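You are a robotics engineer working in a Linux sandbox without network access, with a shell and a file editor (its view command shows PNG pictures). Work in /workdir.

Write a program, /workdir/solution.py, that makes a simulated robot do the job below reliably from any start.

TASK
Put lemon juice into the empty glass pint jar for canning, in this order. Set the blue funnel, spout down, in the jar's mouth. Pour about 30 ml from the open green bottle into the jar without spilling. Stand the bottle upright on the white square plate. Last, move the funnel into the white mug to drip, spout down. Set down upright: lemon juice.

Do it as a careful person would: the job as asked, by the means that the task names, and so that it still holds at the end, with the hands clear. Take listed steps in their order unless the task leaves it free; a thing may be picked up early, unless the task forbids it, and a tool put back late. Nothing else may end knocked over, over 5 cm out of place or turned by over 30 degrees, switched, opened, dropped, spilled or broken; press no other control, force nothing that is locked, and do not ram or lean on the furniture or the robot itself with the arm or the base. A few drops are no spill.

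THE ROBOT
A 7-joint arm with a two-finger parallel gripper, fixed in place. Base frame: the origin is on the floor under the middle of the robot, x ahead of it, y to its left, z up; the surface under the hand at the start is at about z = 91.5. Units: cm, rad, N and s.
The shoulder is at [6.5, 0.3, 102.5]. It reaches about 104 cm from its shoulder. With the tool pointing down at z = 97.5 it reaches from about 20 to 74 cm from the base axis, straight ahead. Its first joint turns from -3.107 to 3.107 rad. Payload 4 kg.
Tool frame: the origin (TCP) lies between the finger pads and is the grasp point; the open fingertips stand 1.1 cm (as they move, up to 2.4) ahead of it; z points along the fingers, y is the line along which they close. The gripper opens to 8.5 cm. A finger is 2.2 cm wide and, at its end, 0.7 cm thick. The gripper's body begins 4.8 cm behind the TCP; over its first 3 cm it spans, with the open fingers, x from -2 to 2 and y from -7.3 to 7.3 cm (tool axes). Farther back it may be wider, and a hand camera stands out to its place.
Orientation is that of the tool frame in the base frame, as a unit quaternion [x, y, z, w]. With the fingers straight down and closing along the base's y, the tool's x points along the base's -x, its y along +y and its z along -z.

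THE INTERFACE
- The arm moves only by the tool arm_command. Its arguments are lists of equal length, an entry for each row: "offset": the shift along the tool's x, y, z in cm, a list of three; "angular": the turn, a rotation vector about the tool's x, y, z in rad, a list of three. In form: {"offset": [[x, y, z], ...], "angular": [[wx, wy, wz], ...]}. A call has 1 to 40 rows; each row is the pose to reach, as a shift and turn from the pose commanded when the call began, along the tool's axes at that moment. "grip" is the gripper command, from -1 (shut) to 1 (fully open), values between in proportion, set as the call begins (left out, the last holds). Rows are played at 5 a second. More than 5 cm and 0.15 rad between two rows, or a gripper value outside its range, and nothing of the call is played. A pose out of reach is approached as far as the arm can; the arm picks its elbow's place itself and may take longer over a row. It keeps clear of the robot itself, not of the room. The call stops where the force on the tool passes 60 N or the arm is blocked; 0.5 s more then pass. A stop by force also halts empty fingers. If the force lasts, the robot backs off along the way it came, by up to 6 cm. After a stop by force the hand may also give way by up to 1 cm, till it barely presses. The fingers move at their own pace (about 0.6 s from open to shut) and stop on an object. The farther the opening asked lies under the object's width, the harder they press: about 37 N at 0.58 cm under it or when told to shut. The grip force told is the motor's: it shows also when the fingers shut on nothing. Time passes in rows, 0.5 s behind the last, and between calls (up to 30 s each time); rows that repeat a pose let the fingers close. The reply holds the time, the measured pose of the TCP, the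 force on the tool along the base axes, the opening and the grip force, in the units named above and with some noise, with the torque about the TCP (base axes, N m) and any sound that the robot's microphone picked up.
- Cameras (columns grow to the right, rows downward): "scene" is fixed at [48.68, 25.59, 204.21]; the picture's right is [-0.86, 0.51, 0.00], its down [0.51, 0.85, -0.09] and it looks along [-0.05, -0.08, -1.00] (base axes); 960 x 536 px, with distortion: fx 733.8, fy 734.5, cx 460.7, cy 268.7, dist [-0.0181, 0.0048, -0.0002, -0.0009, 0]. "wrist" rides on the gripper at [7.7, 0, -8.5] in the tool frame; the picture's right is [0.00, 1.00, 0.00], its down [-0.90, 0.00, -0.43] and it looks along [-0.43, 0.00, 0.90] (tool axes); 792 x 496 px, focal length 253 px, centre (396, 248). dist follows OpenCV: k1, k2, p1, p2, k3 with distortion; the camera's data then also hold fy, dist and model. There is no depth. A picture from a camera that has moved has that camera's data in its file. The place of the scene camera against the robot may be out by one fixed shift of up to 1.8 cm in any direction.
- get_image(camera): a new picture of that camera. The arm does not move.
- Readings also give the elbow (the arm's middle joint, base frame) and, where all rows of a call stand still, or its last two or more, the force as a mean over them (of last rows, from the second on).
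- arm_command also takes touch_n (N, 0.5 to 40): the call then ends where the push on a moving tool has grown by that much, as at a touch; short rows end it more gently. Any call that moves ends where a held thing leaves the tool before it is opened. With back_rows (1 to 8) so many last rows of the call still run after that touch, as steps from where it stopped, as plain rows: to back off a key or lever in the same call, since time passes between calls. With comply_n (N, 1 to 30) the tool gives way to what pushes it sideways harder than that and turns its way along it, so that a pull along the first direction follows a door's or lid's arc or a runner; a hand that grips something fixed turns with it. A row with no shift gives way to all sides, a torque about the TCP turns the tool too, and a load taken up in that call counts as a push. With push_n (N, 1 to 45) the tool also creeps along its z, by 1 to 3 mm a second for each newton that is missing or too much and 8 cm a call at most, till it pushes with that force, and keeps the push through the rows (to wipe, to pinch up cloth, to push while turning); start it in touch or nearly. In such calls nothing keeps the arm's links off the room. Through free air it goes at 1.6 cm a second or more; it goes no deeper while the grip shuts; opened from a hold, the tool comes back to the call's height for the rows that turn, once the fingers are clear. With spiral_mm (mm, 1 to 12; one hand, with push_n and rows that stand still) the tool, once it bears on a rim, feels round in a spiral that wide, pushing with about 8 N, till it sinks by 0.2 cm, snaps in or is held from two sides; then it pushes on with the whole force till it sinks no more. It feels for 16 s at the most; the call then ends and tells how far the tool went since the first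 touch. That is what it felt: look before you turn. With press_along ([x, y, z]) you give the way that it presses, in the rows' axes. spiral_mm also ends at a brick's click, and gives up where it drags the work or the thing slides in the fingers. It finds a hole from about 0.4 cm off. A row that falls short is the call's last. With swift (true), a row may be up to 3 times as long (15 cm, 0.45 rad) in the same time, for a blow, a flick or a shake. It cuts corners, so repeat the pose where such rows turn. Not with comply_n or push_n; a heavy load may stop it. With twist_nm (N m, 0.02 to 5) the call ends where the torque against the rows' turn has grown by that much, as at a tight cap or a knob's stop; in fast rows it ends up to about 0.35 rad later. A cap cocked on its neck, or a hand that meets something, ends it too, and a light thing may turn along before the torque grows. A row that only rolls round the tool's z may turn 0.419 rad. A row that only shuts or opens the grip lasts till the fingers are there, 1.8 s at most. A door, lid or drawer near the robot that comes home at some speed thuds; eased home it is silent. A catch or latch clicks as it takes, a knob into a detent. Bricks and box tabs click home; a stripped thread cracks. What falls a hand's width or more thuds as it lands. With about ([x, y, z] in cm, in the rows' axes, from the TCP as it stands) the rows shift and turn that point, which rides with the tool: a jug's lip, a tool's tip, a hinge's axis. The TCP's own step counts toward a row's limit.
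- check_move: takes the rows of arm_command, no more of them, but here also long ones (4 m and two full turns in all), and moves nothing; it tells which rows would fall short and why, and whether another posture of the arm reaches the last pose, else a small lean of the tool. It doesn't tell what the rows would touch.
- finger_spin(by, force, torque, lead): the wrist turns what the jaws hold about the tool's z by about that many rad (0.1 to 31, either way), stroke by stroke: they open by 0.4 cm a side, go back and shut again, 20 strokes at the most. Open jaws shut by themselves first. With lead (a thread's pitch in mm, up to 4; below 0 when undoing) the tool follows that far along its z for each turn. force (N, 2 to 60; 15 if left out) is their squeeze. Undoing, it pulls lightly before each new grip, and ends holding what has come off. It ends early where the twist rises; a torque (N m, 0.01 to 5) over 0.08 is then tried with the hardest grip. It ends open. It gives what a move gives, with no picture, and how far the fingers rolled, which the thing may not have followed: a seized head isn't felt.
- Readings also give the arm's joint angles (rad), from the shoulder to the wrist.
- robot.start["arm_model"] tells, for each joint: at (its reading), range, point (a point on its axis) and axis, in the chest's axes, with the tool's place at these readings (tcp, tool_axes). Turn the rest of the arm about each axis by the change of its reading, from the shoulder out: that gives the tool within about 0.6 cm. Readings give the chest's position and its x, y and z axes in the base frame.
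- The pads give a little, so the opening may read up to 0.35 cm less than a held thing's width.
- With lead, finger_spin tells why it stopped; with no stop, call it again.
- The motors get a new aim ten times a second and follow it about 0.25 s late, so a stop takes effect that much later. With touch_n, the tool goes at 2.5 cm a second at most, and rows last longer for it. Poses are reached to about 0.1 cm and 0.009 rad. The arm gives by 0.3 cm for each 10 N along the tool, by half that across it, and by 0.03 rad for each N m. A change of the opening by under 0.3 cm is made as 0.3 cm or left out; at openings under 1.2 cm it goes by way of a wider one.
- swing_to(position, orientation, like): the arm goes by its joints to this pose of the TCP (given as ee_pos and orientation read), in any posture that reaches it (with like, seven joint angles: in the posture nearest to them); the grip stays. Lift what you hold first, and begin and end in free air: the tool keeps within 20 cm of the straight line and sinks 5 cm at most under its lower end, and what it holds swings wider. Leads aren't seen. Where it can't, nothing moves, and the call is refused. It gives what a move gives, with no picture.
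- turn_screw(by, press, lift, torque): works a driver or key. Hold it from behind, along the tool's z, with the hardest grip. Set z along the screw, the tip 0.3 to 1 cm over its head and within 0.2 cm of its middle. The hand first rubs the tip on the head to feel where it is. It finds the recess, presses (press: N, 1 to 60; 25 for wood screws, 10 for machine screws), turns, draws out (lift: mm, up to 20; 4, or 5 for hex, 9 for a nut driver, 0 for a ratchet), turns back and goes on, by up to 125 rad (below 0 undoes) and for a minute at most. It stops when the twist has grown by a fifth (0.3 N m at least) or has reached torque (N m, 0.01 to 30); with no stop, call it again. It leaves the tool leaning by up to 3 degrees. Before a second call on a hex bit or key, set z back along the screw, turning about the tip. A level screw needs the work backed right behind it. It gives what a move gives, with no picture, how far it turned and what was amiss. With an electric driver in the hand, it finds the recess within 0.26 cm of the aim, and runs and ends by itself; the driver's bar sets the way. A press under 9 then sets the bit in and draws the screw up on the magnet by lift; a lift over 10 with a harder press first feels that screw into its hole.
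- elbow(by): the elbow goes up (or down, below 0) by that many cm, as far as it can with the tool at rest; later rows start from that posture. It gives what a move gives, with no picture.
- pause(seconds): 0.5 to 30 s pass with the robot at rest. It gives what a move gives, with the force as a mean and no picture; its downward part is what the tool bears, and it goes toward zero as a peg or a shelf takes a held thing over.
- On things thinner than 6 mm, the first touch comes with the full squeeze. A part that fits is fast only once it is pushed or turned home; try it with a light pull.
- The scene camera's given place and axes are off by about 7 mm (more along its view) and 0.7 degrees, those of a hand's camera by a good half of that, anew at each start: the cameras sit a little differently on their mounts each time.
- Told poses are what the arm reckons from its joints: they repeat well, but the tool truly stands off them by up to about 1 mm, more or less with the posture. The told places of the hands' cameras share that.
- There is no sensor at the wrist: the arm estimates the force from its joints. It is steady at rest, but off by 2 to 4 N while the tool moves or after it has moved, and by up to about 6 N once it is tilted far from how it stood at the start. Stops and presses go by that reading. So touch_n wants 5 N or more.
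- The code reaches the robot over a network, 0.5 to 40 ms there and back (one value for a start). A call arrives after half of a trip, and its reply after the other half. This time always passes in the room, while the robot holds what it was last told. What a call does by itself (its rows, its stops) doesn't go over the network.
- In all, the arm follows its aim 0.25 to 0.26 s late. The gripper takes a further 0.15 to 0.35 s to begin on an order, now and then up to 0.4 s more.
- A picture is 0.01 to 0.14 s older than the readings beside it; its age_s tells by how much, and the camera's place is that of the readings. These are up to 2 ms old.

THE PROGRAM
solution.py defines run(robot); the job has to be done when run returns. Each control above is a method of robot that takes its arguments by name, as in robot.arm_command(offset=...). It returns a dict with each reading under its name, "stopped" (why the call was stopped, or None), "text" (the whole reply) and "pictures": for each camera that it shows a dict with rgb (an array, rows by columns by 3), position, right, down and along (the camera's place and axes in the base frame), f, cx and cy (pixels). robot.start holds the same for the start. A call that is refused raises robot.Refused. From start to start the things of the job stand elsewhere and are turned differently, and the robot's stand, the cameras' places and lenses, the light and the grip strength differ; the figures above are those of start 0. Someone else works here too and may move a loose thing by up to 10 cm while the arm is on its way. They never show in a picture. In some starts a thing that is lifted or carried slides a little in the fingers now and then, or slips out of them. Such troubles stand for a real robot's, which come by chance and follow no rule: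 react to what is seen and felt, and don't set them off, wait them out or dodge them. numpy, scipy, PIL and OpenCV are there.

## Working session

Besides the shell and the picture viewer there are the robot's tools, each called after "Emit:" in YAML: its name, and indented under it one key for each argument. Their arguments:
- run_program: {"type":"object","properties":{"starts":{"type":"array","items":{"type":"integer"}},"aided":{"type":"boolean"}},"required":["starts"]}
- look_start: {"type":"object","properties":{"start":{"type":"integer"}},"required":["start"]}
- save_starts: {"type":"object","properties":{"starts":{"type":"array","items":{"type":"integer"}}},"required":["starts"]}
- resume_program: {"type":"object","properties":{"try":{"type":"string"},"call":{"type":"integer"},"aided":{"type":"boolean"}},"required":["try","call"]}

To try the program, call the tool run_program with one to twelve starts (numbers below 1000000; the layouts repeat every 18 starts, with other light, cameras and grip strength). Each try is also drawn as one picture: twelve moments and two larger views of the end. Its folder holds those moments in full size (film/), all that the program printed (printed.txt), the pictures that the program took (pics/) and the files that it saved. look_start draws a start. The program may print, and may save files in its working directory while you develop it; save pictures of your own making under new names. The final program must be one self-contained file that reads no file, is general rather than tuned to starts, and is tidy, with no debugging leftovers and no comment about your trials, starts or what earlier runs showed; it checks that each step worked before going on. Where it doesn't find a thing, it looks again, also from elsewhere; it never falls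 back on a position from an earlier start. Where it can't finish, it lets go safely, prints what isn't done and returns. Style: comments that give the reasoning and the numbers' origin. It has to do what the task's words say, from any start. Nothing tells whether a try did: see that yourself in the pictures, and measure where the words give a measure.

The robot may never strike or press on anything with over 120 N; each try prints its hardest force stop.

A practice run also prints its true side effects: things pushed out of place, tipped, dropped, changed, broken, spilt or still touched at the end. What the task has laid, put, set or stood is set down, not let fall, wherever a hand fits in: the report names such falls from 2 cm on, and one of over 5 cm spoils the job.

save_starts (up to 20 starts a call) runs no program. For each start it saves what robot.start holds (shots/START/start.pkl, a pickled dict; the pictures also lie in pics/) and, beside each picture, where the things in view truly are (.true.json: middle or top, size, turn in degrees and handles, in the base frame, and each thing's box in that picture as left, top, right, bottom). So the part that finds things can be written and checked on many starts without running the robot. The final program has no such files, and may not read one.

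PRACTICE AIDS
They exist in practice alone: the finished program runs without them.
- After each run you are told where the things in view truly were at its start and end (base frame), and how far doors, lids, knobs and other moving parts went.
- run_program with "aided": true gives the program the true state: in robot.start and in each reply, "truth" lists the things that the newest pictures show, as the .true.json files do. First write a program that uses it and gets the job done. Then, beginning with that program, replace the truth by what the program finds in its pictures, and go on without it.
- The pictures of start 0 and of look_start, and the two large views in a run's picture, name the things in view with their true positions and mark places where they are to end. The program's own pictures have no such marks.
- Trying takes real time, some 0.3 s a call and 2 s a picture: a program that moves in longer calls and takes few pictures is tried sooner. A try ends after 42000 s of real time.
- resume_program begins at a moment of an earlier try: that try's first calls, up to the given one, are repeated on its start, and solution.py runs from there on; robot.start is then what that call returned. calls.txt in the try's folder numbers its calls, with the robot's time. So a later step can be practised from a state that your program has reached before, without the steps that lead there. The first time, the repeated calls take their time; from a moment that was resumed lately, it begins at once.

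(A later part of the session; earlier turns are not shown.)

View /tmp/m.png

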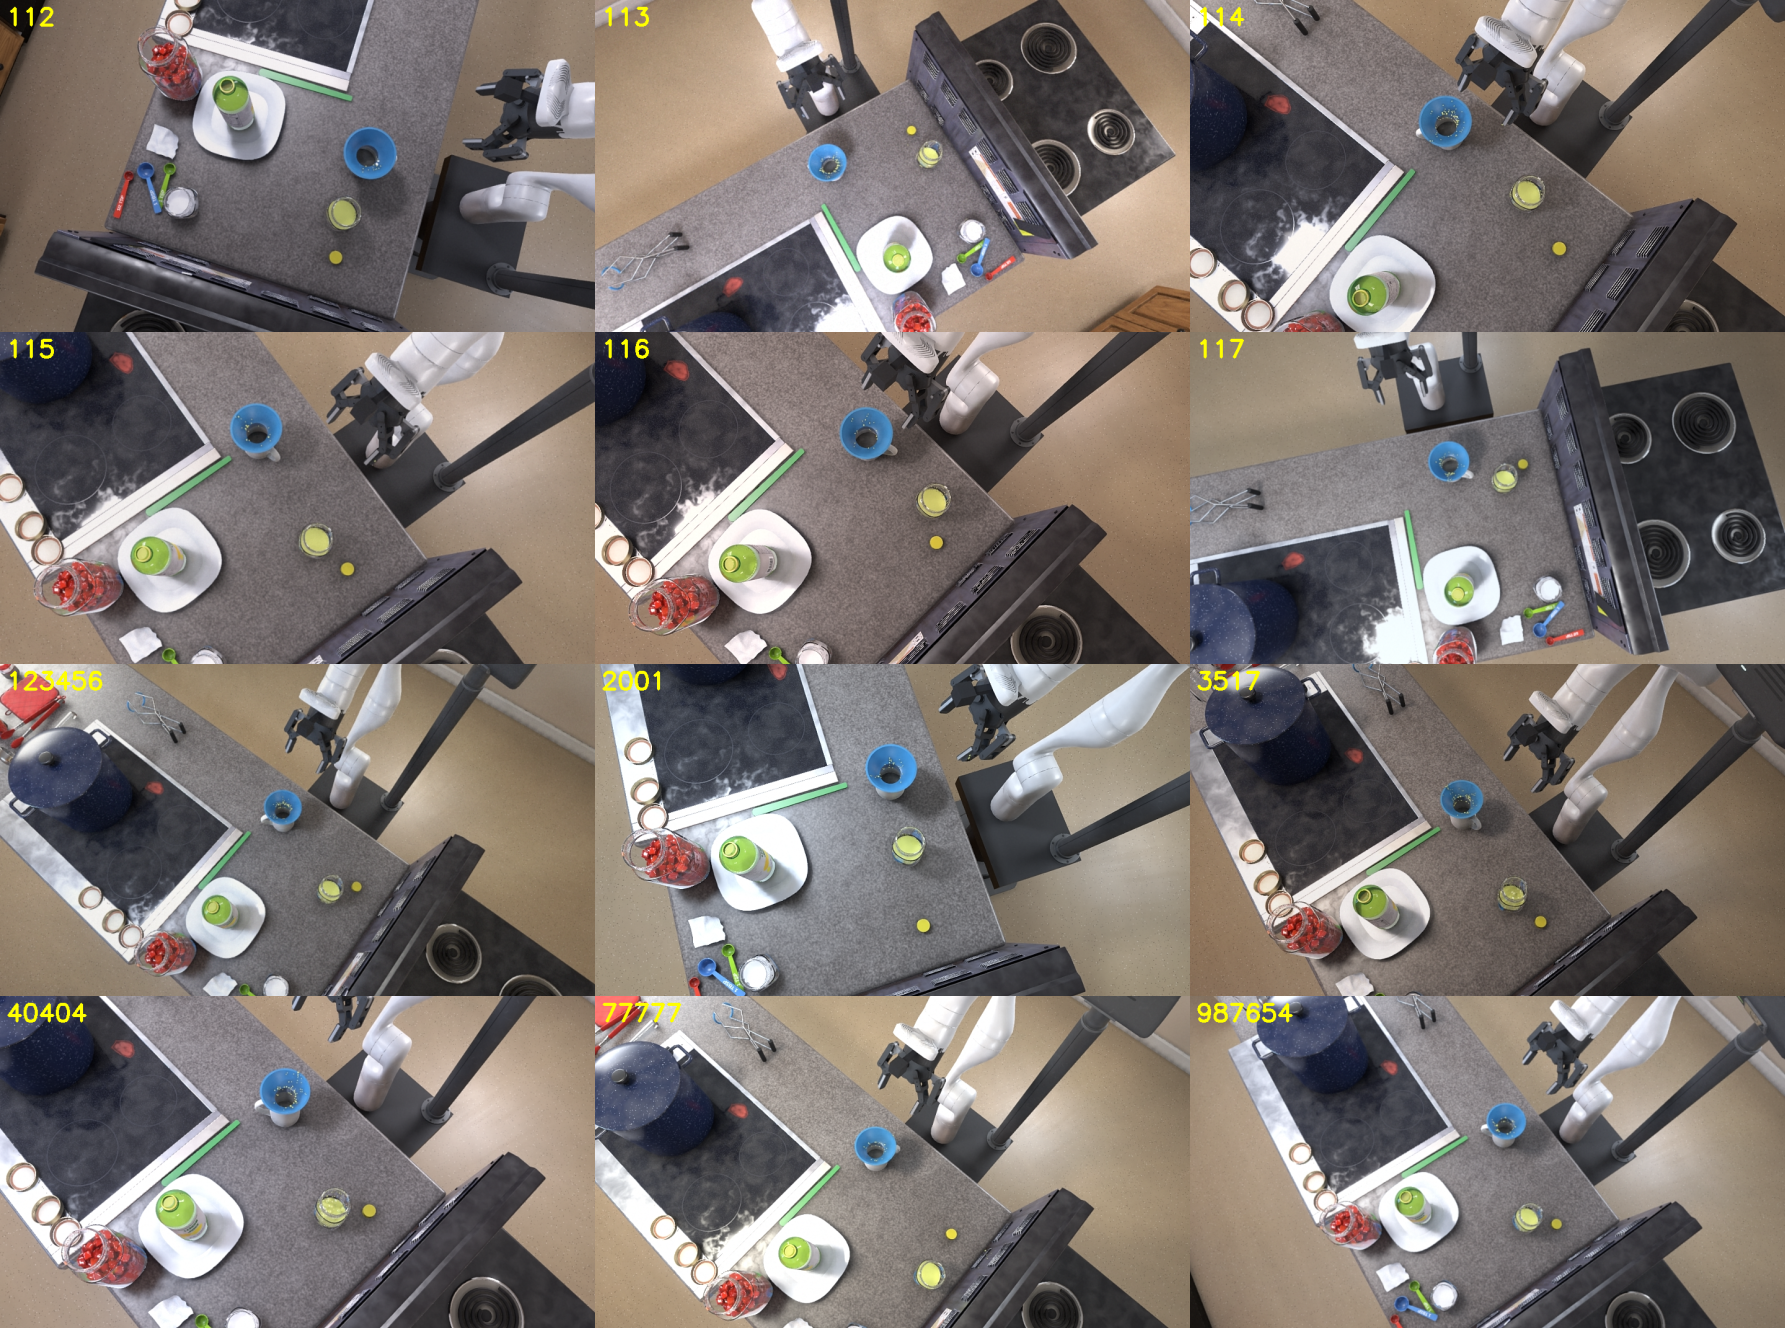

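```bash
cd /workdir && cmp solution.py dev/clean_022.py && echo "identical to tested build" && wc -l solution.py && python3 -m py_compile solution.py && echo "compiles" && (grep -nE "open\(|truth|pickle|imread|imwrite|np\.load|np\.save" solution.py || echo "no file access / truth use")
```

```text
identical to tested build
1378 solution.py
compiles
no file access / truth use
```

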